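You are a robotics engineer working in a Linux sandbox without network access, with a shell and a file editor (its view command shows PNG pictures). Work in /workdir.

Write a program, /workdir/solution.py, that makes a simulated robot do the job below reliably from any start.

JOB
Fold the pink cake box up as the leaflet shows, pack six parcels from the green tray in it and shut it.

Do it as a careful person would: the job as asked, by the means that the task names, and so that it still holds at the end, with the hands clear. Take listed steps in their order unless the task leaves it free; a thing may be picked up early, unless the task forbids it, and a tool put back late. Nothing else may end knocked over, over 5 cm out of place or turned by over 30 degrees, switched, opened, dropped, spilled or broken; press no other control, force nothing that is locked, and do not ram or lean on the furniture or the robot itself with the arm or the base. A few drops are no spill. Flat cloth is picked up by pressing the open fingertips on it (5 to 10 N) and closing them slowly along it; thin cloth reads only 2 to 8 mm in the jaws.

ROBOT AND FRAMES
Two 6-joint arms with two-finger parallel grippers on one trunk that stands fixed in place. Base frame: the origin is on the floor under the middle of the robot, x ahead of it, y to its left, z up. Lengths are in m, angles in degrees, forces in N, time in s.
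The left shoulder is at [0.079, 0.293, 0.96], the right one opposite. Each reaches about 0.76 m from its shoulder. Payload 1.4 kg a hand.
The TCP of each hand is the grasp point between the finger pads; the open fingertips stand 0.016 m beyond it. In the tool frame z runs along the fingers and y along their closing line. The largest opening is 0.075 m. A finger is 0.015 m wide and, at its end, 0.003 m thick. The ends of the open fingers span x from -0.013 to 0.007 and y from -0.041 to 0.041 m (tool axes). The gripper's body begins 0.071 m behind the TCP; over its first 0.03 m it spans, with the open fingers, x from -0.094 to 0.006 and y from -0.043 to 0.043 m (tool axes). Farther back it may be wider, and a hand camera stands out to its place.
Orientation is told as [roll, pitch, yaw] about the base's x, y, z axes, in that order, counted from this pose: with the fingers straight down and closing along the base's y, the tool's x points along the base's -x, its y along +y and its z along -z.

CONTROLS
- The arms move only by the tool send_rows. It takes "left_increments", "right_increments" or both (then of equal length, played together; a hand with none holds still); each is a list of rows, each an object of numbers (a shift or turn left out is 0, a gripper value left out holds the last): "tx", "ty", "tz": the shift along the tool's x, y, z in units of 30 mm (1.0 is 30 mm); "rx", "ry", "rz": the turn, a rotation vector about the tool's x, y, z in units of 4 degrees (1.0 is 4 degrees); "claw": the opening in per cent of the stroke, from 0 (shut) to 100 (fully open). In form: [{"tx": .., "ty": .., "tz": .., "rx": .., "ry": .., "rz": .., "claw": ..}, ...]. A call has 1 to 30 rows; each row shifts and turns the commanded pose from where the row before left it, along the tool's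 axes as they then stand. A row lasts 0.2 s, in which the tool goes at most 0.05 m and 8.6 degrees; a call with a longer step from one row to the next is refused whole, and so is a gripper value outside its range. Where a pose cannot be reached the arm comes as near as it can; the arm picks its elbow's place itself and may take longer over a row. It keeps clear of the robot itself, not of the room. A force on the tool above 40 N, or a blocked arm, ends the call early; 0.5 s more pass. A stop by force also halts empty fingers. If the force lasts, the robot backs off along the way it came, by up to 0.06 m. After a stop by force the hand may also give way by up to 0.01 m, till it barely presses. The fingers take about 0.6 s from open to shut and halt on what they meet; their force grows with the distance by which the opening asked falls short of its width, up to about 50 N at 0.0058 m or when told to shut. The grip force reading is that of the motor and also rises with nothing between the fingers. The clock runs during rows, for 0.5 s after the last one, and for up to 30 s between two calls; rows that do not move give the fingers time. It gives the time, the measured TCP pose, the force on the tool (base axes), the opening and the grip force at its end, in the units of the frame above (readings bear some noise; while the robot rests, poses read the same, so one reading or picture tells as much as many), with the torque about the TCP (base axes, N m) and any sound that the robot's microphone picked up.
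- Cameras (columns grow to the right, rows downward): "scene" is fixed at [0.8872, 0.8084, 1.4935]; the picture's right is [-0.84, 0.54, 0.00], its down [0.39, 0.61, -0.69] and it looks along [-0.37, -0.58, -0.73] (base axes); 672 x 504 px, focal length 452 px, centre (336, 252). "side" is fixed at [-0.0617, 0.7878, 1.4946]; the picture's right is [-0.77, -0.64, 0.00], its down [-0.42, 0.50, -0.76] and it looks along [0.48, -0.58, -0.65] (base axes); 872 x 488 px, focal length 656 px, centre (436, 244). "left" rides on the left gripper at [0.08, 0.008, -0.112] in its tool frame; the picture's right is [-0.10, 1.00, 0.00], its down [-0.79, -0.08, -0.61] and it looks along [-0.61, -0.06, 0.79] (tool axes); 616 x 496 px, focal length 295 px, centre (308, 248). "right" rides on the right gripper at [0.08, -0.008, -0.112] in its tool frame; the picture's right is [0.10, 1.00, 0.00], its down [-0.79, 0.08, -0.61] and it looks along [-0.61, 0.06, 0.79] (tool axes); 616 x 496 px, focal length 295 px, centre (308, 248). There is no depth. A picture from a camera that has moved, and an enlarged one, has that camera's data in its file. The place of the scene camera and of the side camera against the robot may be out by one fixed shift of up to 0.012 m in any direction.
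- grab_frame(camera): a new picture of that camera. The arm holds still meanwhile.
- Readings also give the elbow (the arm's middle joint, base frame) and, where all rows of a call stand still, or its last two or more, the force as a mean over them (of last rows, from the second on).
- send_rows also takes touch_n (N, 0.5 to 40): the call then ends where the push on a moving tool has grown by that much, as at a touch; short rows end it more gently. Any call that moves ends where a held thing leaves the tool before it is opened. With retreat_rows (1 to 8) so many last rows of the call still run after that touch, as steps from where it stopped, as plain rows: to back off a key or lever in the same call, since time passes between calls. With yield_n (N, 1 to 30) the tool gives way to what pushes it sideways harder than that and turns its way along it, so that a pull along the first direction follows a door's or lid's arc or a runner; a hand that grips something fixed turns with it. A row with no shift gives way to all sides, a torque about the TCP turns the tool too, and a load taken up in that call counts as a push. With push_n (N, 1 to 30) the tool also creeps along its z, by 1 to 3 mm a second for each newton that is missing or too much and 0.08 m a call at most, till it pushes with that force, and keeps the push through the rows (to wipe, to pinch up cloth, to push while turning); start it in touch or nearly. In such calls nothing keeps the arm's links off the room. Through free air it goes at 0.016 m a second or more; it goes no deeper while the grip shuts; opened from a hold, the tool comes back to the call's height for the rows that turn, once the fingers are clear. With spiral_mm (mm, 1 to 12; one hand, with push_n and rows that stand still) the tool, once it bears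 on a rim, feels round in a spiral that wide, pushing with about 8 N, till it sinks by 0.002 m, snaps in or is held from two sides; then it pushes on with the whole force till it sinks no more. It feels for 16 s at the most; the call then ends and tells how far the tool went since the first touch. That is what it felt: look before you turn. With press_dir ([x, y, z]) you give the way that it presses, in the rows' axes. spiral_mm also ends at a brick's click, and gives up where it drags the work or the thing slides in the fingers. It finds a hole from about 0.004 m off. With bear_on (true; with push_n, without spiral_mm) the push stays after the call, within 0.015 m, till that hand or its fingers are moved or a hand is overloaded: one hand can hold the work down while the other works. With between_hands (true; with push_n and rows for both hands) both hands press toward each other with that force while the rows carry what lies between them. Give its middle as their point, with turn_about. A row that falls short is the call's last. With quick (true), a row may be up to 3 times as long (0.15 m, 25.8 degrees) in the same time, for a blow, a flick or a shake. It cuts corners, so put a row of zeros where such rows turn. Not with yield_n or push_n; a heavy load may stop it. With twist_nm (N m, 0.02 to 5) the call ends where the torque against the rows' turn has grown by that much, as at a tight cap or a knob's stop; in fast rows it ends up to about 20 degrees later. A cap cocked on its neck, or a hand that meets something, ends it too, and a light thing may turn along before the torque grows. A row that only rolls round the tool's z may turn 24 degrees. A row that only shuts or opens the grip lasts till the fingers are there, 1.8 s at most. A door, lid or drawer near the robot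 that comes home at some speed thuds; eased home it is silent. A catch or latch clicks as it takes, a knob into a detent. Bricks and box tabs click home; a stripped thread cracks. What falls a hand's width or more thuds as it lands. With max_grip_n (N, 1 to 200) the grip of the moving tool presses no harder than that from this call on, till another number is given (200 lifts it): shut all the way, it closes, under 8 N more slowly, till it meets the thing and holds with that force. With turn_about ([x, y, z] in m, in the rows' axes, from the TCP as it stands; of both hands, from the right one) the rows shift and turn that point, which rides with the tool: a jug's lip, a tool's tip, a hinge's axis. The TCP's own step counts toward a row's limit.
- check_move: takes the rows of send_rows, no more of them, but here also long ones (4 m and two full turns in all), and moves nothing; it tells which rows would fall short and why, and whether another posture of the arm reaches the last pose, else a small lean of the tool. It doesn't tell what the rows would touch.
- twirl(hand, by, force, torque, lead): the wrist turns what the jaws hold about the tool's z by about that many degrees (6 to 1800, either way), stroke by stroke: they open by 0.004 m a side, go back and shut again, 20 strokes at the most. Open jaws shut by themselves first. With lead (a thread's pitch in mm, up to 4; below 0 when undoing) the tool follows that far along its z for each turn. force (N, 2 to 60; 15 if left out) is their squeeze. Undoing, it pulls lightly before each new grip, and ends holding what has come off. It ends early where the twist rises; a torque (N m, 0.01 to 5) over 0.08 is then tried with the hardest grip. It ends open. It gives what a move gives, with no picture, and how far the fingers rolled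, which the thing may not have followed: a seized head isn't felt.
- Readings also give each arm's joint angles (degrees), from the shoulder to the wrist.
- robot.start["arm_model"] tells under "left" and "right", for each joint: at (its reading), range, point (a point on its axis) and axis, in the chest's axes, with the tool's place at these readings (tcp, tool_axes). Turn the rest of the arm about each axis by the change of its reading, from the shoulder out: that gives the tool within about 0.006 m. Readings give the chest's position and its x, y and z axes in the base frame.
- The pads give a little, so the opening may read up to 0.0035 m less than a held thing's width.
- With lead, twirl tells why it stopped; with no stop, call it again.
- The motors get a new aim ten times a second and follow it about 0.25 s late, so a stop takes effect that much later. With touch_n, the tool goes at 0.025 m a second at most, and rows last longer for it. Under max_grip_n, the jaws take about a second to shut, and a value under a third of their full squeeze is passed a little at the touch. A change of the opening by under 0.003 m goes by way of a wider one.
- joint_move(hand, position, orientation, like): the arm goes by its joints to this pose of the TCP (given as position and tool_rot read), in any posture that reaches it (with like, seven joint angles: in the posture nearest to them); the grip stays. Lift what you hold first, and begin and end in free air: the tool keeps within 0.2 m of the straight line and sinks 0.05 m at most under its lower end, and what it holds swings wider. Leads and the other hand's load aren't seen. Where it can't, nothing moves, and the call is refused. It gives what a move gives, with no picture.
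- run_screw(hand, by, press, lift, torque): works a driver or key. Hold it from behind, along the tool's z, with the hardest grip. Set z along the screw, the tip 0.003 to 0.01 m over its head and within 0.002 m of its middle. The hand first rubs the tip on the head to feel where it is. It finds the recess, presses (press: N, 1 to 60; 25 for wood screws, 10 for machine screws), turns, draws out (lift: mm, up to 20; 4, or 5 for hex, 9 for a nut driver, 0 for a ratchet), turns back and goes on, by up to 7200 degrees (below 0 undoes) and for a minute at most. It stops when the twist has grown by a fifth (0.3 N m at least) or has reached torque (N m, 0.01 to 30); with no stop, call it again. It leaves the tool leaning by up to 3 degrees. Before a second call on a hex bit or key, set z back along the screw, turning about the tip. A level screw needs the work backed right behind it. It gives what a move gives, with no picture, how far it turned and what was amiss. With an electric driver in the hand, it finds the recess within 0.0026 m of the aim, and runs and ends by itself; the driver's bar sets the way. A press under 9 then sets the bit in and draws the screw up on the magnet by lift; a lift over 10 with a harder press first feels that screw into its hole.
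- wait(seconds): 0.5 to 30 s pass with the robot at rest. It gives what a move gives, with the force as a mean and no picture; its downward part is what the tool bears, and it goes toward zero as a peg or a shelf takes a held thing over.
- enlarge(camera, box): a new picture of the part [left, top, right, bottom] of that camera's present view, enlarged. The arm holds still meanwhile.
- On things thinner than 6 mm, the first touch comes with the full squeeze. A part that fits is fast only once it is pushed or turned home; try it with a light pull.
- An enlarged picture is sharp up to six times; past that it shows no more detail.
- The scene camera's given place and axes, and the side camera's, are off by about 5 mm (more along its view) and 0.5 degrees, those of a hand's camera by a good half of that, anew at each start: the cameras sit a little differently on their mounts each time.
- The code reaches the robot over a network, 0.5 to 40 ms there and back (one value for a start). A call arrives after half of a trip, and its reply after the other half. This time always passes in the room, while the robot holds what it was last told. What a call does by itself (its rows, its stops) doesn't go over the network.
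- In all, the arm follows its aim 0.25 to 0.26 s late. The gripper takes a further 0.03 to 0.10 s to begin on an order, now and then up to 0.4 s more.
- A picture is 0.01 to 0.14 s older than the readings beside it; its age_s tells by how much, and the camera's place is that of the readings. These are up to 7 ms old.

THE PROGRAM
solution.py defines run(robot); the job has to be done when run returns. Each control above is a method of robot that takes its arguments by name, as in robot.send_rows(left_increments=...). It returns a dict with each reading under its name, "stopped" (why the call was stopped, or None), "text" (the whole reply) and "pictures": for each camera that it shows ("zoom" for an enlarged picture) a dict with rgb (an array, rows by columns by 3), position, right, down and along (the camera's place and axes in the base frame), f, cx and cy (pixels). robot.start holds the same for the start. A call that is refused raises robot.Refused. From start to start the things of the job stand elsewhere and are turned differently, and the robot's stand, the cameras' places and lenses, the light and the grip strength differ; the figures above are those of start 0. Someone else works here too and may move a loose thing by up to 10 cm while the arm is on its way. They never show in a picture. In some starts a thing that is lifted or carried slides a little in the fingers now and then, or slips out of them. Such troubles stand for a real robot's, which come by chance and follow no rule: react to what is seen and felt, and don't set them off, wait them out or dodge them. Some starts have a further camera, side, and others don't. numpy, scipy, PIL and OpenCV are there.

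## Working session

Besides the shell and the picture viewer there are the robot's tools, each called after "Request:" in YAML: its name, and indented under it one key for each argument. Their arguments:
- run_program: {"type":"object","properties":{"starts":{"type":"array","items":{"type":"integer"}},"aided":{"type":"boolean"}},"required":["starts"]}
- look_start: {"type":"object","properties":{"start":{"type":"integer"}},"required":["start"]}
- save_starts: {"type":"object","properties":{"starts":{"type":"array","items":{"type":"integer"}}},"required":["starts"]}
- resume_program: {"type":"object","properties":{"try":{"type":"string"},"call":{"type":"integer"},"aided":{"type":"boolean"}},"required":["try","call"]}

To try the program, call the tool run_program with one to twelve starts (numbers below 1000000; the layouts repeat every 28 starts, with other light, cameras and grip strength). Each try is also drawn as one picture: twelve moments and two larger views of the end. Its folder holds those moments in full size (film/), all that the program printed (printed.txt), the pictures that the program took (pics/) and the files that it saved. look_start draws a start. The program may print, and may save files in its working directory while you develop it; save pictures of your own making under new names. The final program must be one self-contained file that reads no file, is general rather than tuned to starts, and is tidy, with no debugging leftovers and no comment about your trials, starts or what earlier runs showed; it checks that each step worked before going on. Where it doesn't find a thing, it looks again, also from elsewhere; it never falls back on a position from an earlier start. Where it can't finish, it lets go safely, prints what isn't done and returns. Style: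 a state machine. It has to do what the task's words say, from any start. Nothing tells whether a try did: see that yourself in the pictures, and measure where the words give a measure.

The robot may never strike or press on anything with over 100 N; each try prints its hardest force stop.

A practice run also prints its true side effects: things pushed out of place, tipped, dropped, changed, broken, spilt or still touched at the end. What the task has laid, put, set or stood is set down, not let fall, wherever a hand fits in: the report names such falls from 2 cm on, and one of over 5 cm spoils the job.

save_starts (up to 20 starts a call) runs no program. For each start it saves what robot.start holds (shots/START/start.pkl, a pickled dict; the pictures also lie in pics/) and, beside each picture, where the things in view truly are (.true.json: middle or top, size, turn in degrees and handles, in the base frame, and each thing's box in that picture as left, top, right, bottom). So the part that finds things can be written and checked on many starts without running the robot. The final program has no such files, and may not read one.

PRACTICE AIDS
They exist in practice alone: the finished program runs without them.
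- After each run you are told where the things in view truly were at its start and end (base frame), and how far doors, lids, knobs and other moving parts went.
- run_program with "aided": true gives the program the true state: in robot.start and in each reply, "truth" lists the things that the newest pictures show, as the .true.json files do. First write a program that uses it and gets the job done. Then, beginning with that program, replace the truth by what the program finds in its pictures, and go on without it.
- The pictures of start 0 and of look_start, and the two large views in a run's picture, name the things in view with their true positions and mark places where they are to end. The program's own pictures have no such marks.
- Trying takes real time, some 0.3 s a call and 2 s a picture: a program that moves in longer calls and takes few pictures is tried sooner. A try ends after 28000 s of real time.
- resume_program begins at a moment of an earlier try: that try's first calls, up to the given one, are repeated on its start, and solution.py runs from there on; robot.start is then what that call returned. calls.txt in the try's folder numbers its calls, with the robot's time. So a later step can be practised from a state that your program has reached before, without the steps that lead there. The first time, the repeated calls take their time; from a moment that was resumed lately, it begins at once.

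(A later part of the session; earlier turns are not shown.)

```bash
cd /workdir && cat src/4_sight.py
```

```text
# ---------------------------------------------------------------- seeing
HINGES = [name for name in PANELS if name != 'floor']
# The state that the pictures keep up to date: errors of both arms and of the scene camera, the box's
# turn and place, the angles of its creases, and the play in the arm at the latest picture.
ERRORS = {'left': slice(0, 48), 'right': slice(48, 96)}
SCENE, BOX, CREASES, PLAY = slice(96, 102), slice(102, 108), slice(108, 122), slice(122, 128)
STATES = 128
OTHER = {'left': 'right', 'right': 'left'}


def sample(image, pixels):
    pixels = (np.atleast_3d(pixels) if pixels.ndim > 2 else pixels[None]).astype(np.float32) - 0.5
    return cv2.remap(image, pixels[..., 0], pixels[..., 1], cv2.INTER_LINEAR, borderMode=cv2.BORDER_REPLICATE)


class View:
    """A picture, and where its camera stood."""

    def __init__(self, world, camera, picture):
        self.world, self.arm = world, world.arms.get(camera)
        self.rgb, self.f = picture['rgb'], picture['f']
        self.centre = np.array([picture['cx'], picture['cy']])
        self.given = (np.array(picture['position']),
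                      nearest_rotation(np.column_stack([picture[k] for k in ('right', 'down', 'along')])))
        self.log = np.log(self.rgb.astype(np.float32) + 25)
        self.pinkness = np.clip(self.log[..., 2] - self.log[..., 1], -0.3, 0.08)
        self.locate()
        self.hidden = self.behind_robot()

    def locate(self):
        """Update the camera's true pose, and how it turns and shifts with the state."""
        state, slopes = self.world.state, np.zeros((6, STATES))
        if self.arm is None:
            self.axes, self.place = turn(state[SCENE][:3]) @ self.given[1], self.given[0] + state[SCENE][3:]
            slopes[:, SCENE] = np.eye(6)
        else:
            arm, first = self.arm, ERRORS[self.arm.name].start
            place, axes = arm.corrected(*self.given)
            tcp, tool, points, joint_axes, links = arm.true_chain(arm.joints)
            mount, play = arm.errors[MOUNT], state[PLAY]
            place, axes = place + tool @ mount[3:], turn(tool @ mount[:3]) @ axes
            self.place = tcp + turn(play[:3]) @ (place - tcp) + play[3:]
            self.axes = turn(play[:3]) @ axes
            for i, torque in enumerate(arm.weight_torques(arm.joints)):
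                k = first + 6 * i
                slopes[:3, k:k + 3] = slopes[3:, k + 3:k + 6] = links[i]
                slopes[3:, k:k + 3] = cross(links[i].T, place - points[i]).T
                slopes[:, first + SAG.start + i] = torque * np.r_[joint_axes[i], cross(joint_axes[i], place - points[i])]
            k = first + MOUNT.start
            slopes[:3, k:k + 3] = slopes[3:, k + 3:k + 6] = tool
            slopes[:, PLAY] = np.eye(6)
            slopes[3:, PLAY.start:PLAY.start + 3] = cross(np.eye(3), place - tcp).T
        self.slopes = slopes

    def depth(self, points):
        return (points - self.place) @ self.axes[:, 2]

    def project(self, points):
        seen = (points - self.place) @ self.axes
        return self.centre + self.f * seen[..., :2] / np.maximum(seen[..., 2:], 0.004)

    def on_level(self, pixels, height):
        """Where the rays of these pixels meet a level plane."""
        rays = np.concatenate([(pixels - self.centre) / self.f, np.ones_like(pixels[..., :1])], -1) @ self.axes.T
        return self.place + rays * (height - self.place[2]) / np.minimum(rays[..., 2:], -1e-3)

    def pixel_slopes(self, points, normals):
        """Pixels that the points move along the normals for each metre in the room."""
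        seen = (points - self.place) @ self.axes
        slope = np.column_stack([normals, -(normals * seen[:, :2]).sum(1) / seen[:, 2]]) * self.f / seen[:, 2:]
        return slope @ self.axes.T

    def behind_robot(self):
        mask = np.zeros(self.rgb.shape[:2], np.uint8)
        for arm in self.world.arms.values():
            for body in arm.bodies()[:4 if arm is self.arm else None]:
                if (self.depth(body) > 0.02).all() or arm is self.arm:
                    corners = np.clip(self.project(body), -5000, 5000).astype(np.int32)
                    cv2.fillConvexPoly(mask, cv2.convexHull(corners), 1)
        return cv2.dilate(mask, np.ones((13, 13))) > 0

    def shows(self, points):
        """Which of the points lie in the picture and not behind the robot."""
        pixels, (height, width) = self.project(points), self.hidden.shape
        shown = (self.depth(points) > 0.03) & (pixels > 3).all(1) & (pixels < [width - 3, height - 3]).all(1)
        shown[shown] = ~self.hidden[pixels[shown, 1].astype(int), pixels[shown, 0].astype(int)]
        return shown


class World:
    """What is known of the arms' errors and of the box; every picture refines it (a Kalman filter)."""

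    def __init__(self, start):
        self.state, self.cover = np.zeros(STATES), np.zeros((STATES, STATES))
        self.arms = {name: Arm(name, start, self.state[part]) for name, part in ERRORS.items()}
        for name, part in ERRORS.items():
            self.cover[part, part] = self.arms[name].error_spread()
        self.doubt(SCENE, [np.radians(0.6)] * 3 + [0.01] * 3)
        self.doubt(BOX, [1e-3] * 3 + [1e-4] * 3)
        self.doubt(CREASES, [0.3] * len(HINGES))
        self.state[BOX.stop - 1] = TABLE + CARD / 2
        self.blocks = {}

    def doubt(self, part, spread):
        self.cover[part, part] += np.diag(np.square(spread))

    def box_may_move(self, distance, degrees):
        self.doubt(BOX, [0, 0, np.radians(degrees), distance, distance, 0])

    def expect(self, hinge, angle, spread):
        k = CREASES.start + HINGES.index(hinge)
        self.state[k], self.cover[k], self.cover[:, k] = angle, 0, 0
        self.cover[k, k] = spread ** 2

    @property
    def angles(self):
        return dict(zip(HINGES, self.state[CREASES]))

    @property
    def box_axes(self):
        tilt_x, tilt_y, yaw = self.state[BOX][:3]
        return turn([tilt_x, tilt_y, 0]) @ turn([0, 0, yaw])

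    @property
    def box_place(self):
        return self.state[BOX][3:].copy()

    def in_room(self, points):
        return self.box_place + np.asarray(points) @ self.box_axes.T

    def in_box(self, points):
        return (np.asarray(points) - self.box_place) @ self.box_axes

    def frames(self, angles=None):
        axes, place = self.box_axes, self.box_place
        return {name: (axes @ fold, place + axes @ shift)
                for name, (fold, shift) in panel_frames(angles or self.angles).items()}

    def gaps(self, points, ignore=(), angles=None):
        """How far the points are from the table and the things on it."""
        gaps = points[..., 2] - TABLE - CARD
        for name, (fold, shift) in self.frames(angles).items():
            outline = PANELS[name][3]
            if name not in ignore and (outline @ fold[2, :2]).max() + shift[2] > TABLE + 0.006:
                low, high = np.r_[outline.min(0), -CARD / 2], np.r_[outline.max(0), CARD / 2]
                gaps = np.minimum(gaps, gap_to_block((points - shift) @ fold, low, high))
        for place, axes, half in self.blocks.values():
            gaps = np.minimum(gaps, gap_to_block((points - place) @ axes, -half, half))
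        return gaps

    def room_for(self, hand, tcps, tools, opening, ignore=(), angles=None, other=None, berth=0.008):
        """For each pose of a hand, the room that it has to spare; below 0 it comes too near to something.

        The other arm is given a berth. It counts where it stands, unless blocks are given in its stead.
        """
        skin, needed = hand_skin(opening)
        points = tcps[:, None] + skin @ np.swapaxes(tools, 1, 2)
        spare = (self.gaps(points, ignore, angles) - needed).min(1)
        other = self.arms[OTHER[hand]].blocks() if other is None else other
        if other:
            spine = np.array([self.arms[hand].spine(joints) for joints in self.arms[hand].reach(tcps, tools)[0]])
            points, needed = np.hstack([points, spine]), np.r_[needed, [LINK] * spine.shape[1]] + berth
            low, high = points.min((0, 1)), points.max((0, 1))
            for place, axes, half in other:
                if gap_to_block(place, low, high) < np.linalg.norm(half) + 0.08:
                    spare = np.minimum(spare, (gap_to_block((points - place) @ axes, -half, half) - needed).min(1))
        return spare

    def edges(self, view, frames, which=slice(None)):
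        """Edge points: place, pixel, pixel normal, whether seen, and whether their panel lies flat.

        An edge that points up shows its white cut, and counts at the far face of the card; the others at the near one.
        """
        owner = EDGE_OWNER[which]
        folds, shifts = (np.array(v)[owner] for v in zip(*frames.values()))
        points = np.einsum('nij,nj->ni', folds, EDGE_PLACE[which]) + shifts
        outward, face = np.einsum('nij,nj->ni', folds, EDGE_NORMAL[which]), folds[:, :, 2]
        rays = view.place - points
        facing = (rays * face).sum(1) / np.linalg.norm(rays, axis=1)
        cut = (outward[:, 2] > 0.35) & ((rays * outward).sum(1) > 0.25 * np.linalg.norm(rays, axis=1))
        points = points + face * np.where(cut == (facing > 0), -CARD / 2, CARD / 2)[:, None]
        pixels = view.project(points)
        along = view.project(points + 1e-4 * cross(face, outward)) - pixels
        normals = along[:, ::-1] * [1, -1] / (np.linalg.norm(along, axis=1, keepdims=True) + 1e-12)
        normals *= np.sign((normals * (view.project(points + 1e-4 * outward) - pixels)).sum(1))[:, None]
        seen = view.shows(points) & (np.abs(facing) > 0.1)
        for index, (name, (fold, shift)) in enumerate(frames.items()):
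            eye, ends = (view.place - shift) @ fold, (points - shift) @ fold
            through = seen & (owner != index) & (ends[:, 2] * eye[2] < 0)
            share = ends[through, 2:] / (ends[through, 2:] - eye[2])
            seen[through] = ~inside(PANELS[name][3], ends[through] + share * (eye - ends[through]))
        return points, pixels, normals, seen, face[:, 2] > 0.97

    def edge_slopes(self, view, frames, points, normals, owner):
        """How far the edge points move along their pixel normals with each part of the state."""
        pull = view.pixel_slopes(points, normals)
        slopes = -np.hstack([cross(points - view.place, pull), pull]) @ view.slopes
        slopes[:, BOX] = np.hstack([cross(points - self.box_place, pull), pull])
        for index, name in enumerate(PANELS):
            mine = owner == index
            while PANELS[name][0] and mine.any():
                (fold, shift), (parent, hinge, out, _) = frames[name], PANELS[name]
                motion = cross(fold @ cross(out, UP), points[mine] - fold @ hinge - shift)
                slopes[mine, CREASES.start + HINGES.index(name)] = np.radians((motion * pull[mine]).sum(1))
                name = parent
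        return slopes

    def fresh_play(self):
        self.state[PLAY], self.cover[PLAY], self.cover[:, PLAY] = 0, 0, 0
        self.doubt(PLAY, [np.radians(0.12)] * 3 + [0.0004] * 3)

    def fit_box(self, view, reaches=(12, 12, 8, 8, 5, 5, 3, 3, 3)):
        """Lay the model's edges on those in the picture. Returns the share found and the number looked for."""
        self.fresh_play()
        before, known = self.state.copy(), np.linalg.inv(self.cover)
        coarse, fine = (cv2.GaussianBlur(view.pinkness, (0, 0), blur) / clear for blur, clear in ((2, 0.02), (1, 0.025)))
        blue = cv2.GaussianBlur(view.log[..., 2], (0, 0), 0.7) / 0.05
        for reach in reaches:
            view.locate()
            frames = self.frames()
            points, pixels, normals, seen, flat = self.edges(view, frames)
            if seen.sum() < 20:
                self.state[:] = before
                return 0., 0
            offsets, strengths = np.where(flat[seen], *(find_steps(coarse if reach > 6 else image, pixels[seen], normals[seen], reach)
                                                        for image in (blue, fine)))
            slopes = self.edge_slopes(view, frames, points[seen], normals[seen], EDGE_OWNER[seen])
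            trust, step = np.clip(strengths, 0, 1), np.zeros(STATES)
            for _ in range(5):
                misses = offsets - slopes @ step
                weights = trust / (1 + (4 * misses / reach) ** 2) ** 2 / (reach / 2.5) ** 2
                information = known + slopes.T @ (slopes * weights[:, None])
                step = np.linalg.solve(information, slopes.T @ (weights * offsets) - known @ (self.state - before))
            self.state += step
        self.cover = np.linalg.inv(information)
        self.cover = (self.cover + self.cover.T) / 2
        view.locate()
        return np.mean((np.abs(misses) < 1.2) & (trust > 0.5)), seen.sum()

    def search_box(self, view, distance, degrees, loose):
        """Try places and turns of the box, then angles of the loose creases, for the best match with the picture."""
        cardness = cv2.GaussianBlur(view.pinkness / 0.15 + view.log[..., 2] / 1.5, (0, 0), 1.3)

        def match(pixels, normals):
            contrast = sample(cardness, pixels - 3 * normals) - sample(cardness, pixels + 3 * normals)
            return (np.clip(contrast, -0.3, 1) - 0.25).sum(-1)

        moved = np.isin(EDGE_OWNER, [list(PANELS).index(name) for name in carried_by(loose)])
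        points, _, normals, seen, _ = self.edges(view, self.frames(), ~moved)
        if distance and seen.sum() > 20:
            points, normals = (v[seen][::1 + seen.sum() // 150] for v in (points, normals))
            steps, middle, best = np.arange(-distance, distance + 1e-4, 0.002), points.mean(0), (-np.inf,)
            shifts = np.stack(np.meshgrid(steps, steps, [0.]), -1).reshape(-1, 3)
            for yaw in np.arange(-degrees, degrees + 0.1):
                turned = middle + (points - middle) @ about(UP, yaw).T
                scores = (match(view.project(turned + shifts[:, None]), normals)
                          - 5 * np.linalg.norm(shifts, axis=1) / distance - 5 * abs(yaw) / degrees)
                if scores.max() > best[0]:
                    best = scores.max(), shifts[scores.argmax()], yaw
            self.state[BOX][3:] = middle + about(UP, best[2]) @ (self.box_place - middle) + best[1]
            self.state[BOX][2] += np.radians(best[2])
            self.box_may_move(0.004, 1.5)
        for hinge, (least, most) in loose.items():
            mine = np.isin(EDGE_OWNER, [list(PANELS).index(name) for name in carried_by([hinge])])

            def score(angle):
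                _, pixels, normals, seen, _ = self.edges(view, self.frames({**self.angles, hinge: angle}), mine)
                return match(pixels[seen], normals[seen])[0] if seen.any() else -5.

            self.expect(hinge, max(np.arange(least, most + 0.1, 2), key=score), 4)

    def aim_roughly(self, view, degrees):
        """Turn a camera of uncertain aim till the card's outline falls on pink."""
        pinkness = cv2.GaussianBlur(view.pinkness, (0, 0), 2.5)
        _, pixels, normals, seen, _ = self.edges(view, self.frames())
        rays = np.column_stack([(pixels[seen] - view.centre) / view.f, np.ones(seen.sum())])
        steps = np.radians(np.arange(-degrees, degrees + 0.1))

        def score(change):
            turned = rays @ turn(change)
            moved = view.centre + view.f * turned[:, :2] / turned[:, 2:]
            return (sample(pinkness, moved - 4 * normals[seen]) - sample(pinkness, moved + 4 * normals[seen])).sum()

        if seen.sum() > 20:
            best = max(((a, b, c) for a in steps for b in steps for c in np.radians([-3, 0, 3])), key=score)
            self.measure(view.slopes[:3], view.axes @ best, np.radians(1.5))
            view.locate()

    def measure(self, slopes, misses, spread):
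        gain = self.cover @ slopes.T @ np.linalg.inv(slopes @ self.cover @ slopes.T + spread ** 2 * np.eye(len(misses)))
        self.state += gain @ misses
        self.cover = self.cover - gain @ slopes @ self.cover

    def fit_fingertips(self, view):
        """Find the open fingertips in a hand's own picture: they tell how its camera is mounted."""
        arm, found = view.arm, 0
        grey = cv2.GaussianBlur(view.log.mean(2), (0, 0), 0.8)
        for side in (1, -1):
            self.fresh_play()
            view.locate()
            tcp, tool = arm.pose
            corners = (mm((5, 7.2, -10), (5, 2.7, 15), (5, 2, 16), (5, 0.4, 16), (4, 0, 16), (-6, 0, 16), (-18, 0, 3))
                       + [0, arm.opening / 2, 0]) * [1, side, 1]
            pixels = view.project(tcp + corners @ tool.T)
            line = np.vstack([np.linspace(a, b, n + 2)[1:-1] for a, b, n in zip(pixels, pixels[1:], (10, 2, 4, 2, 6, 4))])
            normals = np.vstack([[unit([(b - a)[1], (a - b)[0]])] * n
                                 for a, b, n in zip(pixels, pixels[1:], (10, 2, 4, 2, 6, 4))]) * -side
            shift = np.zeros(2)
            for reach, pitch in ((24, 1), (1.5, 0.125)):
                shifts = shift + np.stack(np.meshgrid(*[np.arange(-reach, reach + 0.01, pitch)] * 2), -1).reshape(-1, 2)
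                moved = line + shifts[:, None]
                contrast = sample(grey, moved + normals) - sample(grey, moved - normals)
                score = np.minimum(contrast, 0.25 if pitch == 1 else 9).mean(1)
                shift = shifts[score.argmax()]
            if np.percentile(contrast[score.argmax()], 15) > 0.15:
                apex = np.repeat([tcp + tool @ corners[2]], 2, 0)
                pull = view.pixel_slopes(apex, np.eye(2))
                slopes, k = np.zeros((2, STATES)), ERRORS[arm.name].start + MOUNT.start
                slopes[:, k:k + 6] = -np.hstack([cross(apex - view.place, pull) @ tool, pull @ tool])
                self.measure(slopes, shift, 0.5)
                found += 1
        view.locate()
        return found


def gap_to_block(points, low, high):
    beyond = np.maximum(low - points, points - high)
    return np.linalg.norm(np.maximum(beyond, 0), axis=-1) + np.minimum(beyond.max(-1), 0)


def find_steps(image, pixels, normals, reach):
    """Along each normal, how far off the image falls most steeply, and by how much."""
    steps = np.arange(-reach, reach + 0.1, 0.5)
    profile = sample(image, pixels[:, None] + steps[:, None] * normals[:, None])
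    falls, steps = profile[:, :-2] - profile[:, 2:], steps[1:-1]
    best = np.clip((falls * np.exp(-0.5 * (steps / reach) ** 2)).argmax(1), 1, len(steps) - 2)
    left, middle, right = (falls[np.arange(len(best)), best + k] for k in (-1, 0, 1))
    between = np.clip(0.5 * (left - right) / np.minimum(left - 2 * middle + right, -1e-9), -1, 1)
    return steps[best] + 0.5 * between, middle
```

```bash
cd /workdir && cat src/5_finding.py src/6_motion.py
```

```text
# ---------------------------------------------------------------- finding things in maps of the table
TRAY = mm(200, 260, 12)
PARCEL = mm(64, 36, 19)
PARCEL_LEVEL = TABLE + 0.0035 + PARCEL[2] / 2


def level_grid(low, high, pitch, height):
    """Points of a map, rows along x and columns along y."""
    x, y = np.meshgrid(*(np.arange(a, b, pitch) for a, b in zip(low, high)), indexing='ij')
    return np.stack([x, y, np.full_like(x, height)], -1)


def seen_from_above(view, grid):
    """The logarithms of red, green and blue at the points of a map, and which of them the view shows."""
    return (*np.moveaxis(sample(view.log, view.project(grid)), -1, 0),
            view.shows(grid.reshape(-1, 3)).reshape(grid.shape[:2]))


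def rectangle(size):
    return np.array([(-1, -1), (1, -1), (1, 1), (-1, 1)]) * size[:2] / 2


def stencil(outlines, yaw, pitch, half):
    shape = np.zeros((2 * half + 1,) * 2, np.uint8)
    for outline in outlines:
        corners = outline @ about(UP, yaw)[:2, :2].T / pitch + half
        cv2.fillPoly(shape, [np.round(corners[:, ::-1] * 16).astype(np.int32)], 1, shift=4)
    return shape.astype(np.float32)


def find_shape(views, colour, outlines, height, yaws, pitch=0.005):
    """Place, turn and quality of a flat shape's best match in a map of where its colour is."""
    grid = level_grid((0.1, -0.8), (1.0, 0.9), pitch, height)
    votes = sum(np.clip(colour(red, green, blue), -1, 1) * shown for red, green, blue, shown in
                (seen_from_above(view, grid) for view in views))
    half, best = int(max(np.linalg.norm(o, axis=1).max() for o in outlines) / pitch) + 5, (-np.inf,)
    padded = np.pad(np.clip(votes, -1, 1).astype(np.float32), half)
    for yaw in yaws:
        shape = stencil(outlines, yaw, pitch, half)
        weights = 2 * shape - cv2.dilate(shape, np.ones((9, 9)))
        scores = cv2.matchTemplate(padded, weights, cv2.TM_CCORR) / np.abs(weights).sum()
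        if scores.max() > best[0]:
            best = scores.max(), grid[np.unravel_index(scores.argmax(), scores.shape)], yaw
    return best[1], best[2], best[0]


def find_blank(views):
    def pink(red, green, blue):
        return np.where(green > np.log(262), (blue - green + 0.05) / 0.05, np.minimum(blue - green + 0.08, red - green - 0.05) / 0.1)

    return find_shape(views, pink, [panel[3] for panel in PANELS.values()], TABLE + CARD, range(-180, 180, 3))


def find_tray(views):
    def green_tint(red, green, blue):
        return np.minimum(green - red - 0.01, green - blue - 0.03) / 0.08

    return find_shape(views, green_tint, [rectangle(TRAY)], TABLE + TRAY[2], range(0, 180, 3))


def find_table_edge(views, box, pitch=0.005):
    """The x of the last long straight change of colour between the robot and the box."""
    grid = level_grid((0.1, box[1] - 0.45), (box[0] - 0.06, box[1] + 0.5), pitch, TABLE)
    steps = np.zeros(len(grid) - 4)
    for view in views:
        red, _, blue, shown = seen_from_above(view, grid)
        change = (red - blue)[4:] - (red - blue)[:-4] + 0.3 * np.abs(red[4:] - red[:-4])
        both = shown[4:] & shown[:-4]
        steps = np.maximum(steps, [np.median(row[seen]) if seen.sum() > 45 else 0 for row, seen in zip(change, both)])
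    clear = np.flatnonzero(steps > 0.1)
    return grid[clear[-1] + 1, 0, 0] if len(clear) else None


def find_parcels(view, middle, reach, pitch=0.0015):
    """Place, turn and quality of each parcel about a point: a dark green block with a yellow band across it."""
    grid = level_grid(middle[:2] - reach - 0.05, middle[:2] + reach + 0.05, pitch, PARCEL_LEVEL)
    red, green, _, shown = seen_from_above(view, grid)
    lighter = cv2.morphologyEx(red * shown, cv2.MORPH_CLOSE, cv2.getStructuringElement(cv2.MORPH_ELLIPSE, (45, 45)))
    bright, yellow = (cv2.morphologyEx(layer, cv2.MORPH_TOPHAT, np.ones((7, 7))) for layer in (red, red - green))
    dark = np.clip((lighter - red) / 0.25 - 0.25, 0, 1) * np.clip((green - red) / 0.08, 0, 1) * shown
    band = np.clip(np.minimum(bright / 0.35, yellow / 0.15), 0, 1) * np.minimum(2 * cv2.morphologyEx(dark, cv2.MORPH_CLOSE, np.ones((7, 7))), 1)
    dark = np.maximum(dark, band)
    half = int(0.055 / pitch)

    def match(yaw, slant, part):
        """The top and the foot of a parcel seen aslant lie apart in the map, to either side of its middle."""
        slant = slant @ about(UP, yaw)[:2, :2]
        outline = cv2.convexHull(np.vstack([rectangle(PARCEL) + slant, rectangle(PARCEL) - slant]).astype(np.float32))[:, 0]
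        body, strip = (stencil([o], yaw, pitch, half) for o in (outline, rectangle(mm(2, 32)) + slant))
        rim = cv2.dilate(body, np.ones((9, 9))) - body
        return (cv2.filter2D(dark[part], -1, body / body.sum() - 0.7 * rim / rim.sum(), borderType=cv2.BORDER_CONSTANT)
                + cv2.filter2D(band[part], -1, 0.5 * strip / strip.sum(), borderType=cv2.BORDER_CONSTANT))

    rough, found = np.max([match(yaw, np.zeros(2), ...) for yaw in range(0, 180, 15)], 0), []
    while rough.max() > 0.5 and len(found) < 12:
        cell = np.unravel_index(rough.argmax(), rough.shape)
        part = tuple(slice(max(k - half - 10, 0), k + half + 11) for k in cell)
        away = grid[cell] - view.place
        near = np.linalg.norm(grid[part] - grid[cell], axis=-1) < 0.012
        scores = np.array([match(yaw, away[:2] / -away[2] * PARCEL[2] / 2, part) * near for yaw in range(0, 180, 3)])
        step, *best = np.unravel_index(scores.argmax(), scores.shape)
        place = grid[part][tuple(best)]
        found.append((place, 3. * step, scores.max()))
        rough[cell] = 0
        rough[(np.abs((grid - place) @ about(UP, 3. * step))[..., :2] < PARCEL[:2] * 0.8).all(-1)] = 0
    return [(place, yaw, quality) for place, yaw, quality in found
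            if quality > 0.7 and not any(better > quality and np.linalg.norm(other - place) < 0.03 for other, _, better in found)]


# ---------------------------------------------------------------- moving
def between(start, end, share):
    (p0, r0), (p1, r1) = start, end
    return p0 + share * (p1 - p0), r0 @ turn(share * turn_vector(r0.T @ r1))


def pose_gap(start, end):
    return np.linalg.norm(end[0] - start[0]), np.degrees(np.linalg.norm(turn_vector(start[1].T @ end[1])))


def held(values, k):
    return values[min(k, len(values) - 1)]


def raised(pose, height):
    return pose[0] + height * UP, pose[1]


class Mover:
    """Takes true poses of the hands and turns them into rows."""

    def __init__(self, robot, world):
        self.robot, self.world, self.arms = robot, world, world.arms
        self.aims = {name: arm.joints.copy() for name, arm in self.arms.items()}
        self.trims = {name: np.zeros(3) for name in self.arms}
        self.reply, self.adrift = robot.start, set()

    def call(self, control, **arguments):
        reply = getattr(self.robot, control)(**arguments)
        if 'left_position' in reply:
            self.reply = reply
            for arm in self.arms.values():
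                arm.read(reply)
        return reply

    def rest(self, seconds=0.5):
        self.call('wait', seconds=seconds)

    def view(self, camera):
        return View(self.world, camera, self.call('grab_frame', camera=camera)['pictures'][camera])

    def squeeze(self, name):
        return self.reply[name + '_finger_force']

    def aim(self, name):
        """The true pose that the hand was last sent to."""
        return self.arms[name].true_chain(self.aims[name])[:2]

    def resume_from_reading(self, name):
        arm = self.arms[name]
        arm.command, self.aims[name], self.trims[name] = arm.reading, arm.joints.copy(), np.zeros(3)

    def realign(self, name):
        """After a row that fell short, the commanded pose is unknown; a move by the joints sets it afresh."""
        self.resume_from_reading(name)
        command, reply = self.arms[name].command, self.reply
        try:
            self.call('joint_move', hand=name, position=reply[name + '_position'],
                      orientation=reply[name + '_tool_rot'], like=reply[name + '_joint angles'])
        except self.robot.Refused:
            self.adrift.add(name)
            return
        self.arms[name].command = command
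        self.adrift.discard(name)

    def along_lines(self, name, poses, speed=0.1, seed=None):
        """Joint angles for each row of a way along straight lines through the poses."""
        arm, joints = self.arms[name], self.aims[name] if seed is None else seed
        way, start = [], arm.true_chain(joints)[:2]
        for end in poses:
            distance, degrees = pose_gap(start, end)
            count = max(1, int(np.ceil(max(distance / (0.2 * speed), degrees / min(7., 100 * speed)) - 0.05)))
            for share in np.arange(1, count + 1) / count:
                last, joints = joints, arm.solve(*between(start, end, share), joints)
                if joints is None or np.abs(joints - last).max() > 0.6:
                    raise Trouble(f'the {name} hand cannot reach {np.round(end[0], 3)}')
                way.append(joints)
            start = end
        return way

    def along_joints(self, name, start, end):
        chain, way = self.arms[name].chain, [start]
        for share in np.linspace(0, 1, 121)[1:]:
            joints = start + share * (end - start)
            distance, degrees = pose_gap(chain(way[-1])[:2], chain(joints)[:2])
            if distance > 0.036 or degrees > 6 or share == 1:
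                way.append(joints)
        return way[1:]

    def rows_to(self, name, joints, claw):
        """The row that takes the commanded pose to these joint angles."""
        arm, self.aims[name] = self.arms[name], joints
        (p0, r0), (p1, r1) = arm.command, arm.chain(joints)[:2]
        distance, degrees = pose_gap((p0, r0), (p1 + self.trims[name], r1))
        p1, r1 = arm.command = between((p0, r0), (p1 + self.trims[name], r1), 1 / max(1, distance / 0.049, degrees / 8.5))
        values = np.r_[(p1 - p0) @ r0 / 0.03, np.degrees(turn_vector(r0.T @ r1)) / 4]
        row = dict(zip(('tx', 'ty', 'tz', 'rx', 'ry', 'rz'), map(float, values)))
        if claw is not None:
            row['claw'] = float(np.clip(100 * claw / STROKE, 0, 100))
        return row

    def play(self, ways, claws=None, carrying=False, **options):
        """Send the hands along their ways of joint angles together. Returns why they were stopped, if so.

        Card that gives way between the jaws is reported as a lost load; unless a load is carried, the rows go on.
        """
        length, done = max(map(len, ways.values())), 0
        claws = {name: np.atleast_1d(claw) for name, claw in (claws or {}).items()}
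        while done < length:
            rows = {name + '_increments': [self.rows_to(name, held(way, k), held(claws.get(name, [None]), k))
                                           for k in range(done, min(done + 30, length))] for name, way in ways.items()}
            reply = self.call('send_rows', **rows, **options)
            if reply['stopped']:
                ways = {**{name: [aim] for name, aim in self.aims.items()}, **ways}
                for name in self.arms:
                    self.resume_from_reading(name)
                row = re.search(r'row (\d+)', reply['stopped'])
                if carrying or not row or 'left the tool' not in reply['stopped']:
                    return reply['stopped']
                done += max(int(row[1]) - 1, 1)
                continue
            for name in ways:
                distance, degrees = pose_gap(self.arms[name].command, self.arms[name].reading)
                if 'out of reach' in reply['text'] or distance > 0.09 or degrees > 28:
                    self.realign(name)
                    return 'the arm did not follow'
            done += 30
        return None

    def line(self, name, poses, speed=0.1, opening=None, **options):
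        claws = None if opening is None else {name: opening}
        return self.play({name: self.along_lines(name, poses, speed)}, claws, **options)

    def grip(self, name, opening, **options):
        return self.play({name: [self.aims[name]]}, {name: opening}, **options)

    def way_through(self, name, poses, pushes=None):
        """A row for each pose; a push is a force and the point of the tool that is to give it."""
        arm, joints, way = self.arms[name], self.aims[name], []
        for k, pose in enumerate(poses):
            joints = arm.solve(*pose, joints)
            if joints is None:
                raise Trouble(f'the {name} hand cannot reach {np.round(pose[0], 3)}')
            way.append(arm.pushing(joints, *held(pushes, k)) if pushes else joints)
        return way

    def follow(self, name, poses, openings=None, pushes=None, **options):
        claws = None if openings is None else {name: openings}
        return self.play({name: self.way_through(name, poses, pushes)}, claws, **options)

    def way_to(self, name, pose, opening):
        """Up, over by the joints, and down to the pose; no higher than it needs to be."""
        arm, goal = self.arms[name], self.arms[name].solve(*pose)
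        if goal is None:
            raise Trouble(f'the {name} hand cannot reach {np.round(pose[0], 3)}')
        margin = min(0.02, 0.003 + 0.15 * pose_gap(self.aim(name), pose)[0] + 0.02 * np.abs(goal - self.aims[name]).max())
        for height in (0, 0.08, 0.12, 0.17, 0.23, 0.3):
            up, down = self.way_up(name, self.aims[name], height), self.way_up(name, goal, height)
            over = self.along_joints(name, up[-1], down[-1])
            tcps, tools = map(np.array, zip(*(arm.true_chain(joints)[:2] for joints in [up[-1]] + over)))
            if self.world.room_for(name, tcps, tools, max(opening, arm.opening)).min() > margin:
                break
        return up[1:] + over + down[-2::-1]

    def way_up(self, name, joints, height):
        arm, way = self.arms[name], [joints]
        tcp, tool = arm.true_chain(joints)[:2]
        rise = TABLE + height - tcp[2]
        for lift in np.linspace(0, rise, int(np.ceil(max(rise, 0) / 0.025)) + 1)[1:]:
            higher = arm.solve(tcp + lift * UP, tool, way[-1], np.array([3, 3, 20, 3, 3, 3]))
            way.append(way[-1] + [0, -0.06, 0, 0, 0, 0] if higher is None else higher)
        return way

    def travel(self, name, pose, opening=None, **options):
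        if name in self.adrift:
            self.realign(name)
        way = self.way_to(name, pose, self.arms[name].opening if opening is None else opening)
        if opening is None:
            return self.play({name: way + way[-1:]}, **options)
        return self.play({name: way + way[-1:]}, {name: opening}, max_grip_n=200)

    def settle(self, name, pose, within=0.0008, tries=4):
        """Make up for friction and sag till the free hand truly stands at the pose."""
        arm = self.arms[name]
        for _ in range(tries):
            miss = pose[0] - arm.pose[0]
            if np.linalg.norm(miss) < within:
                break
            self.trims[name] = self.trims[name] + 0.8 * np.clip(self.aim(name)[0] - arm.pose[0], -0.01, 0.01)
            self.line(name, [pose, pose])
        return np.linalg.norm(pose[0] - arm.pose[0])


TIP = mm(0, 0, 16)


def stances(lean=(0, 0), spread=(0, 12, 24, 36), headings=range(-180, 180, 20)):
    """Ways to hold a hand, each with its departure from the wanted lean (degrees toward x and y)."""
    for size in spread:
        for direction in range(0, 360, 45 if size else 360):
            x, y = np.add(lean, size * ray(direction))
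            for heading in headings:
                yield size, turn(np.radians([y, -x, 0])) @ about(UP, heading) @ FINGERS_DOWN


def handiest(world, hand, motions, opening, room=0.012, **scene):
    """Of these motions (cost, TCPs, tool axes and whatever else), the one that suits the arm best, or None."""
    arm, motions = world.arms[hand], list(motions)
    costs, tcps, tools = (np.array(column) for column in list(zip(*motions))[:3])
    joints, slack = arm.reach(tcps, tools)
    slack = np.where(np.abs(np.diff(joints, axis=1, prepend=joints[:, :1])).max((1, 2)) < 1.5, slack.min(1), -1)
    worths = np.minimum(slack, 22) - costs - 1.5 * np.abs(joints[:, 0] - arm.joints).max(1)
    best, chosen = -np.inf, None
    for k in np.argsort(-worths):
        if worths[k] <= best:
            break
        if slack[k] > 4:
            spare = world.room_for(hand, tcps[k], tools[k], opening, **scene).min()
            if spare > 0 and (worth := worths[k] - 1500 * max(room - spare, 0)) > best:
                best, chosen = worth, motions[k]
    return chosen
```

```bash
cd /workdir && cat src/7_folds.py
```

```text
# ---------------------------------------------------------------- folding a flap with one hand
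WIDE = 0.074
PIN = 23
# For each flap that lies flat at first: its length, and the stretch of its hinge that has a straight edge.
FLAPS = {'near': (0.04905, -0.068, 0.068), 'far': (0.04905, -0.068, 0.068),
         'near wing': (0.041, 0.199, 0.263), 'far wing': (0.041, -0.263, -0.199),
         'tuck': (0.04, -0.06, 0.06), 'inner': (0.0457, -0.024, 0.024)}


def fold_for(rest):
    """How far a crease must be folded, and held, to spring back to this angle."""
    return (rest + 6.2) / 0.648


class Section:
    """The plane across a crease, in which a hand with its jaws across that crease works.

    Points are (outward, up) from the hinge; with a tilt above 0 the fingers point outward. The hand may also be
    pitched along the hinge, and flipped. Its inner finger is the one on the parent panel's side.
    """

    def __init__(self, world, hinge, hand, offset, pitch, flip):
        parent, point, out, _ = PANELS[hinge]
        fold, shift = world.frames()[parent]
        self.hinge, self.hand, self.offset, self.pitch, self.flip = hinge, hand, offset, pitch, flip
        self.out = unit((fold @ out) * [1, 1, 0])
        self.along = cross(self.out, UP)
        self.origin = fold @ point + shift + offset * self.along
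        self.origin[2] = TABLE + CARD / 2
        self.upright = about(self.out, pitch) @ np.column_stack([-flip * self.along, flip * self.out, -UP])
        self.corner = 0. if pitch == 0 else 0.005 if self.upright[2, 0] < 0 else -0.006

    def inner_tip(self, opening):
        return np.array([self.corner, -self.flip * opening / 2, FINGERTIP])

    def pose(self, point, tilt, opening):
        """The pose that puts the inner fingertip at this point."""
        tool = about(self.along, tilt) @ self.upright
        return self.origin + point[0] * self.out + point[1] * UP - tool @ self.inner_tip(opening), tool

    def press(self, force, opening, outer_share=0., inward=0.1):
        return -force * (UP + inward * self.out), self.inner_tip((opening + CARD) * (1 - 2 * outer_share))


def foothold(inset, tilt):
    """Where the inner fingertip stands on the parent panel."""
    return np.array([-inset, CARD / 2 + 0.003 * max(0, ray(tilt)[1])])


def nip_span(length, angle, tilt, inset):
    """The opening at which the outer finger bears on the flap, and how far up that finger the flap's edge lies."""
    foot, outside = foothold(inset, tilt), ray(angle - 90)
    edge = length * ray(angle) + CARD / 2 * outside - foot
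    opening = edge @ ray(tilt) if angle < 90 + tilt else (CARD / 2 - foot @ outside) / (ray(tilt) @ outside)
    return opening, edge @ ray(tilt + 90)


def plan_nip(world, hinge, inset, wanted):
    """The handiest section across the crease, and how far the hand can tilt in it."""
    _, first, last = FLAPS[hinge]
    tilts, options = np.r_[-4, np.linspace(1, wanted, 11)], []
    for offset, pitch, flip in product(np.linspace(first, last, 5), (0, 12, -12, 24, -24), (1, -1)):
        section = Section(world, hinge, 'left', offset, pitch, flip)
        tcps, tools = map(np.array, zip(*(section.pose(foothold(inset, t), t, 0.065) for t in tilts)))
        joints, slack = world.arms['left'].reach(tcps, tools)
        free = (slack > 5) & (np.abs(joints - joints[0]).max(1) < 2.5)
        if free[tilts < 25].all():
            free[1:] &= world.room_for('left', tcps[1:], tools[1:], 0.065, carried_by([hinge])) > 0
            count = int(np.cumprod(free).sum())
            if count and tilts[count - 1] > 22:
                worth = (tilts[count - 1] - 0.3 * abs(pitch) + 0.4 * min(slack[:count].min(), 20)
                         - 80 * abs(offset - (first + last) / 2))
                options.append((worth, section, tilts[count - 1]))
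    if not options:
        raise Trouble(f'the {hinge} flap is out of reach')
    return max(options, key=lambda option: option[0])[1:]


def nip(mover, hinge, goal):
    """Pin the parent panel with one fingertip, and fold the flap farther with the other.

    The edge of a low flap cannot slide on the finger, so the hand tilts about the pinning fingertip and carries it
    up; a flap that stands at 40 degrees or more is folded on by the jaws. From flat, it takes three nips or so.
    """
    length, start = FLAPS[hinge][0], max(mover.world.angles[hinge], 0)
    flat, steep = start < 8, start > 36
    inset = min(0.9 * length, WIDE - 0.005 - length * ray(start)[0])
    section, most = plan_nip(mover.world, hinge, inset, 36 if flat else 40 if steep else min(52, goal - 82))
    hand, arm = section.hand, mover.arms[section.hand]
    span, depth = nip_span(length, start, 0, inset)
    lean, share = (-2.8, 0.2) if flat else (0., 0.)
    print('nip',hinge,'s %.0f p %d f %d inset %.0f t %.0f'%(section.offset*1e3,section.pitch,section.flip,inset*1e3,most))

    def carried(tilt):
        """The opening with the edge still as far up the finger as at first."""
        return inset * ray(tilt)[0] + np.sqrt(max(length ** 2 - (max(depth, 0) + inset * ray(tilt)[1]) ** 2, 0))

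    def over(height, opening=WIDE):
        return section.pose(foothold(inset, 0) + [0, height], lean, opening)

    edge = length * ray(start)[1]
    mover.travel(hand, over(edge + 0.012), WIDE)
    mover.settle(hand, over(edge + 0.008), 0.0012, 2)
    descent = [over(height) for height in np.linspace(edge + 0.008, 0.003, int(edge / 0.012) + 2)[1:]]
    mover.follow(hand, descent + [over(0)] * 3, None,
                 [section.press(force, WIDE, share, 0) for force in [0] * (len(descent) + 1) + [5, 10]])
    trace(mover, section, 'touch')
    tilts = np.linspace(0, most, int(most / 4.5) + 2)
    if steep:
        upright = nip_span(length, min(goal, 90), 0, inset)[0] - 0.001
        openings = np.linspace(WIDE, upright, 5)[1:]
        mover.follow(hand, [over(0, held(openings, k)) for k in range(5)], openings,
                     [section.press(16, opening) for opening in openings])
        trace(mover, section, 'shut')
        angles = np.r_[np.linspace(90, 100, len(tilts)), np.linspace(100, goal, 9)[1:]]
        tilts = np.r_[tilts, [most] * 8]
        spans = np.array([nip_span(length, min(angle, goal), tilt, inset)[0] for angle, tilt in zip(angles, tilts)])
        for part in np.array_split(np.arange(len(tilts)), 3):
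            mover.follow(hand, [section.pose(foothold(inset, tilts[k]), tilts[k], spans[k]) for k in part], spans[part] - 0.0015,
                         [section.press(PIN, spans[k]) for k in part])
            trace(mover, section, '%.0f/%.0f' % (tilts[part[-1]], spans[part[-1]] * 1e3))
    else:
        mover.follow(hand, [over(0, span - 0.001)] * 5, [span - 0.016],
                     [section.press(force, span, share) for force in (13, 13, 13, 16, 19)], max_grip_n=9)
        trace(mover, section, 'shut')
        spans = np.array([carried(tilt) for tilt in tilts]) + arm.opening - span
        for part in np.array_split(np.arange(len(tilts)), 1 if flat else 2):
            mover.follow(hand, [section.pose(foothold(inset, tilts[k]), tilts[k], spans[k]) for k in part],
                         [spans[part[-1]] - 0.007], [section.press(PIN, spans[k]) for k in part], max_grip_n=13 if flat else 7)
            trace(mover, section, '%.0f/%.0f' % (tilts[part[-1]], spans[part[-1]] * 1e3))
    if not flat:
        mover.rest(6 if steep else 3)
        trace(mover, section, 'held')
    openings = np.linspace(arm.opening, WIDE, int((WIDE - arm.opening) / 0.016) + 2)[1:]
    tilts = np.linspace(most, 10, int(most / 8) + 2)[1:]
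    mover.follow(hand, [section.pose(foothold(inset, most), most, o) for o in openings]
                 + [section.pose(foothold(inset, t) + [0, 0.003 * k], t, WIDE) for k, t in enumerate(tilts)]
                 + [section.pose([-inset, height], 10, WIDE) for height in (0.035, 0.065)],
                 openings, [section.press(PIN * part, o, 0, 0) for part, o in [(0.6, o) for o in openings]
                            + [(0.3, WIDE), (0, WIDE)]], max_grip_n=200)
    return section


# ---------------------------------------------------------------- folding with both hands
def lowest_tip(tool):
    """The corner of the shut fingertips that comes down first."""
    return mm(*(np.clip(-tool[2, :2] * 12, -1, 1) * [5.5, 2.5]), 16)


def plan_pin(world, hand, spots, other):
    """The pose in which the shut fingers best hold the card down at one of these spots of the box."""
    away = unit(world.box_place - world.arms[hand].points[0])[:2]
    motions = []
    for spot in spots:
        point = np.r_[world.in_room(spot)[:2], TABLE + CARD]
        motions += [(0.3 * cost, [point + 0.004 * UP - tool @ lowest_tip(tool)], [tool])
                    for cost, tool in stances(25 * away, (0, 14, 28), range(-180, 180, 20))]
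    for berth in (0.03, 0.008):
        if motion := handiest(world, hand, motions, 0, 0.003, other=other, berth=berth):
            return motion[1][0] - 0.004 * UP, motion[2][0]
    return None


def pin(mover, hand, pose, force):
    mover.travel(hand, raised(pose, 0.015), 0.)
    mover.follow(hand, [raised(pose, 0.007), raised(pose, 0.002)] + [pose] * 3, None,
                 [(-part * force * UP, lowest_tip(pose[1])) for part in (0, 0, 0.2, 0.6, 1)])


def unpin(mover, hand, pose, force):
    mover.follow(hand, [pose] * 2 + [raised(pose, height) for height in (0.005, 0.02, 0.04)], None,
                 [(-part * force * UP, lowest_tip(pose[1])) for part in (0.5, 0)])


def ear_grip(world, ear, angle, flip, pitch, lead=0):
    """The pose in which the jaws hold the upper edge of an ear of an upright wall, or stand askew by a lead."""
    wall, hinge, out, outline = PANELS[ear]
    fold, shift = world.frames({wall: 91, ear: angle})[ear]
    along = unit((world.frames({wall: 91, ear: angle + lead})[ear][0] @ out) * [1, 1, 0])
    tool = about(cross(along, UP), pitch) @ np.column_stack([flip * along, flip * cross(along, UP), -UP])
    return fold @ (hinge + 0.045 * out + [0.127 * np.sign(outline[0, 0]), 0, 0]) + shift - tool @ TIP, tool


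def ear_limit(flip, pitch):
    """The angle of an ear at which the finger that holds it meets the wall."""
    reach = 0.038 - 0.017 * np.tan(np.radians(pitch + (41 if flip > 0 else 0)))
    return 175 - np.degrees(np.arctan2(0.0075, reach))


def plan_ear(world, ear, start, goal):
    """The grip that turns an ear the farthest: its flip, pitch and lead, and the angle that it gets to."""
    for most in np.arange(goal, start + 60, -12):
        motions = []
        for flip, pitch, lead in product((1, -1), (0, 10, -10, 20, -20), (0, 12, 24)):
            end = min(most, ear_limit(flip, pitch))
            poses = [ear_grip(world, ear, angle, flip, pitch) for angle in np.linspace(start + lead, end, 6)]
            tcps, tools = map(np.array, zip(ear_grip(world, ear, start, flip, pitch, lead), *poses))
            motions.append((0.3 * abs(pitch) + 0.5 * lead + most - end, tcps, tools, flip, pitch, lead, end))
        motion = handiest(world, 'left', motions, 0.004, 0, ignore=[ear, PANELS[ear][0]], other=[])
        if motion:
            return motion[3:]
    return None


def turn_ear(mover, ear):
    """Pinch an ear and turn it about its crease, past the right angle and back; the other hand holds the box."""
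    world, arm, start = mover.world, mover.arms['left'], mover.world.angles[ear]
    plan = plan_ear(world, ear, start, 157)
    if plan is None:
        raise Trouble(f'the {ear} is out of reach')
    flip, pitch, lead, end = plan
    rest = min(89, 0.565 * (end - 13.5) + 10)
    out, back = ([ear_grip(world, ear, angle, flip, pitch) for angle in np.linspace(a, b, int(abs(b - a) / 8) + 2)]
                 for a, b in ((start + lead, end), (end, rest)))
    first = ear_grip(world, ear, start, flip, pitch, lead)
    swept = [block for pose in out[::3] + out[-1:] for block in arm.blocks(arm.reach(*pose)[0], 0.03)]
    anchor = plan_pin(world, 'right', [mm(x, -165, 0) for x in (-62, 0, 62)], swept)
    if anchor is None:
        raise Trouble('the right hand cannot hold the box down')
    print(ear, plan, world.in_box(anchor[0]).round(3), anchor[1][:, 2].round(2))
    mover.travel('left', raised(first, 0.04), 0.032 + lead / 2000)
    pin(mover, 'right', anchor, 14)
    mover.settle('left', raised(first, 0.035), 0.002, 2)
    mover.follow('left', [raised(first, height) for height in (0.022, 0.01, 0, 0)])
    mover.follow('left', [between(first, out[0], share) for share in (0.3, 0.6, 1, 1)], 0.)

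    mover.follow('left', out + out[-1:] * 18 + back + back[-1:])

    mover.follow('left', back[-1:] * 3 + [raised(back[-1], height) for height in (0.01, 0.03, 0.05)], 0.024)
    unpin(mover, 'right', anchor, 14)
    world.expect(ear, rest - 2, 4)


# ---------------------------------------------------------------- the front wall
CREASE_MOMENT = 0.19


def lifting_steps():
    """The outer finger goes under the raised edge of the inner wall and carries the whole front up.

    Each step is the inner fingertip's place, the tilt, the opening, the force, and the share of the outer finger.
    """
    def step(tip, force=(0, 0)):
        return tip - 0.045 * ray(-28), -28, 0.045, np.array(force, float), 1.

    steps = [step(mm(*tip)) for tip in ((116, 28), (110, 14), (107, 6), (106, 2.5), (106, 2))]
    steps += [step(mm(out, 2), (-push, 0)) for out, push in ((100, 1), (95, 2), (93, 3), (93, 3))]
    for angle in np.r_[3, 6, 10:95:6]:
        force = 2 * ray(angle + 90) - np.interp(angle, [30, 70], [3, 0]) * ray(angle)
        steps.append(step(np.interp(angle, [40, 90], [0.093, 0.084]) * ray(angle), force))
    return steps + steps[-1:] * 8 + [step(mm(*tip)) for tip in ((20, 86), (45, 80), (70, 75), (88, 82), (95, 100))]


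def rolling_steps(tilt):
    """The inner finger pushes the front up and rolls the inner wall over, while the outer one backs the wall.

    It bears close to the rim, so that the rim folds ahead of the inner crease.
    """
    top, radius = np.array([0, 0.0491]), 0.027
    steps = [(np.array([out, up]), tilt, 0., np.zeros(2), 0.) for out, up in ((0.1, 0.085), (0.1, 0.055))]
    for angle in range(36, 90, 9):
        steps.append(((top[1] + radius) * ray(angle) + 0.0045 * ray(angle - 90), tilt, 0., 2.5 * ray(angle + 90), 0.))
    for angle in np.r_[90:187:8, 186, 186]:
        tip = top + radius * ray(angle) + np.interp(angle, [90, 180], [0.0045, CARD / 2]) * ray(angle - 90)
        backing = np.interp(angle, [90, 114, 162, 186], [0.006, 0.02, 0.02, 0.008])
        force = np.array([np.interp(angle, [130, 186], [-4, -2]), 7 * ray(angle)[0]])
        steps.append((tip, tilt, (backing - tip[0]) / ray(tilt)[0], force, 0.))
    return steps


def combing_steps(tilt):
    """Astride the front wall, the inner finger takes the inner wall down and the jaws shut it against the wall."""
    steps = [(mm(-35, up), tilt, 0.056, np.array([-press / 4, -press]), 0.) for up, press in ((75, 0), (58, 0), (47, 0), (40, 2), (35, 4), (35, 4))]
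    steps += [(mm(-35, 34), part * tilt, 0.054, np.array([-1, -4]), 0.) for part in (0.7, 0.35, 0)]
    return steps + [(mm(out, up), 0, (backing - out) / 1000, np.array([0, -press]), 0.) for out, up, backing, press in (
        (-35, 31, 12, 4), (-35, 29, 6, 4), (-35, 27, 2, 4), (-34, 23, 2, 4), (-31, 18, 2, 3), (-27, 14, 2, 3),
        (-23, 12, 2, 2), (-19, 10, 2, 2), (-15, 9, 2, 2), (-11, 8, 2, 2), (-8, 8, 2, 2))]


def section_way(section, steps):
    """The poses, openings and pushes of these steps."""
    return ([section.pose(tip, tilt, opening) for tip, tilt, opening, _, _ in steps], [step[2] for step in steps],
            [(force[0] * section.out + force[1] * UP, section.inner_tip(opening * (1 - 2 * share)))
             for _, _, opening, force, share in steps])


class Stroke:
    """A hand's steps in a section across the front wall, and how well they suit the arm."""

    def __init__(self, world, hand, steps, offset, pitch, flip):
        self.world, self.hand, self.steps = world, hand, steps
        self.section = Section(world, 'front', hand, offset, pitch, flip)
        self.poses, self.openings, self.pushes = section_way(self.section, steps)
        self.tcps, self.tools = map(np.array, zip(*self.poses))
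        self.joints, slack = world.arms[hand].reach(self.tcps, self.tools)
        self.slack = slack.min() if np.ptp(self.joints, axis=0).max() < 2.5 else -1
        self.worth = min(self.slack, 20) - 0.3 * abs(pitch)

    def room(self, part=slice(None), other=()):
        ignore = carried_by(['front']) | {'near front ear', 'far front ear'}
        return self.world.room_for(self.hand, self.tcps[part] + 0.004 * UP, self.tools[part], self.openings[part][-1],
                                   ignore, other=other).min()

    def swept(self, part=slice(None, None, 3)):
        arm = self.world.arms[self.hand]
        return [block for joints, opening in zip(self.joints[part], self.openings[part]) for block in arm.blocks(joints, opening)]

    def run(self, mover, part):
        stopped = mover.follow(self.hand, self.poses[part], self.openings[part], self.pushes[part])
        trace(mover, self.section)
        return stopped

    def begin(self, mover):
        mover.travel(self.hand, self.poses[0], self.openings[0])
        mover.settle(self.hand, self.poses[0], 0.0012, 2)


def strokes(world, hand, ways, offsets, pitches):
    """The strokes that a hand can make, the handiest first."""
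    found = [Stroke(world, hand, *choice) for choice in product(ways, offsets, pitches, (-1, 1))]
    return sorted((stroke for stroke in found if stroke.slack > 4 and stroke.room() > 0), key=lambda stroke: -stroke.worth)


def floor_pin(world, stroke):
    return plan_pin(world, 'left', [mm(x, 30, 0) for x in (0, -30, 30)], stroke.swept() + stroke.swept(slice(-1, None)))


def plan_lift(world):
    for lift in strokes(world, 'right', [lifting_steps()], (0, -0.02, 0.02), range(-40, 41, 8))[:4]:
        if anchor := floor_pin(world, lift):
            return lift, anchor
    return None


def plan_roll(world):
    """How the right hand rolls the front over, how the left one takes over from it, and where it first pins the floor."""
    rolls = strokes(world, 'right', [rolling_steps(tilt) for tilt in (-32, -42)], (0.068, -0.068), range(-24, 37, 12))
    combs = strokes(world, 'left', [combing_steps(tilt) for tilt in (14, 26)], (-0.06, -0.04, 0.04, 0.06), range(-24, 37, 12))
    pairs = [(roll.worth + comb.worth - 1000 * max(0.02 - room, 0), roll, comb)
             for roll in rolls for holding in [roll.swept(slice(-1, None))] for comb in combs
             if roll.section.offset * comb.section.offset < 0 and (room := comb.room(slice(0, 6, 2), holding)) > 0]
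    for _, roll, comb in sorted(pairs, key=lambda pair: -pair[0])[:4]:
        if anchor := floor_pin(world, roll):
            return roll, comb, anchor
    return None


def lift_front(mover):
    lift, anchor = plan_lift(mover.world)
    pin(mover, 'left', anchor, 20)
    lift.begin(mover)
    for part in (slice(0, 5), slice(5, 9), slice(9, 14), slice(14, 20), slice(20, 34), slice(34, None)):
        lift.run(mover, part)
    unpin(mover, 'left', anchor, 20)
    mover.world.expect('front', 50, 6)


def roll_front(mover):
    world = mover.world
    roll, comb, anchor = plan_roll(world)
    print(*[(c.section.offset, c.section.pitch, c.section.flip, c.steps[0][1]) for c in (roll, comb)], world.in_box(anchor[0]).round(3), anchor[1][:, 2].round(2))
    pin(mover, 'left', anchor, 22)
    roll.begin(mover)
    for part in (slice(1, 12), slice(12, 16), slice(16, 19), slice(19, None)):
        roll.run(mover, part)
    for hinge, angle in (('front', 90), ('rim', 90), ('inner', 15)):
        world.expect(hinge, angle, 5)
    unpin(mover, 'left', anchor, 22); trace(mover, roll.section, 'unpinned')
    comb.begin(mover)
    comb.run(mover, slice(1, 6))
    tip, tilt, opening = roll.steps[-1][:3]
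    mover.follow('right', [roll.section.pose(tip + mm(*shift), tilt, opening) for shift in ((2, 8), (10, 25), (30, 45), (60, 65), (95, 80))])
    trace(mover, comb.section, 'away')
    checkpoint(mover, 'mid', (comb.section.offset, comb.section.pitch, comb.section.flip))
    for part in (slice(6, 9), slice(9, 12), slice(12, 15), slice(15, 17), slice(17, None)):
        comb.run(mover, part)
    return comb.section
```

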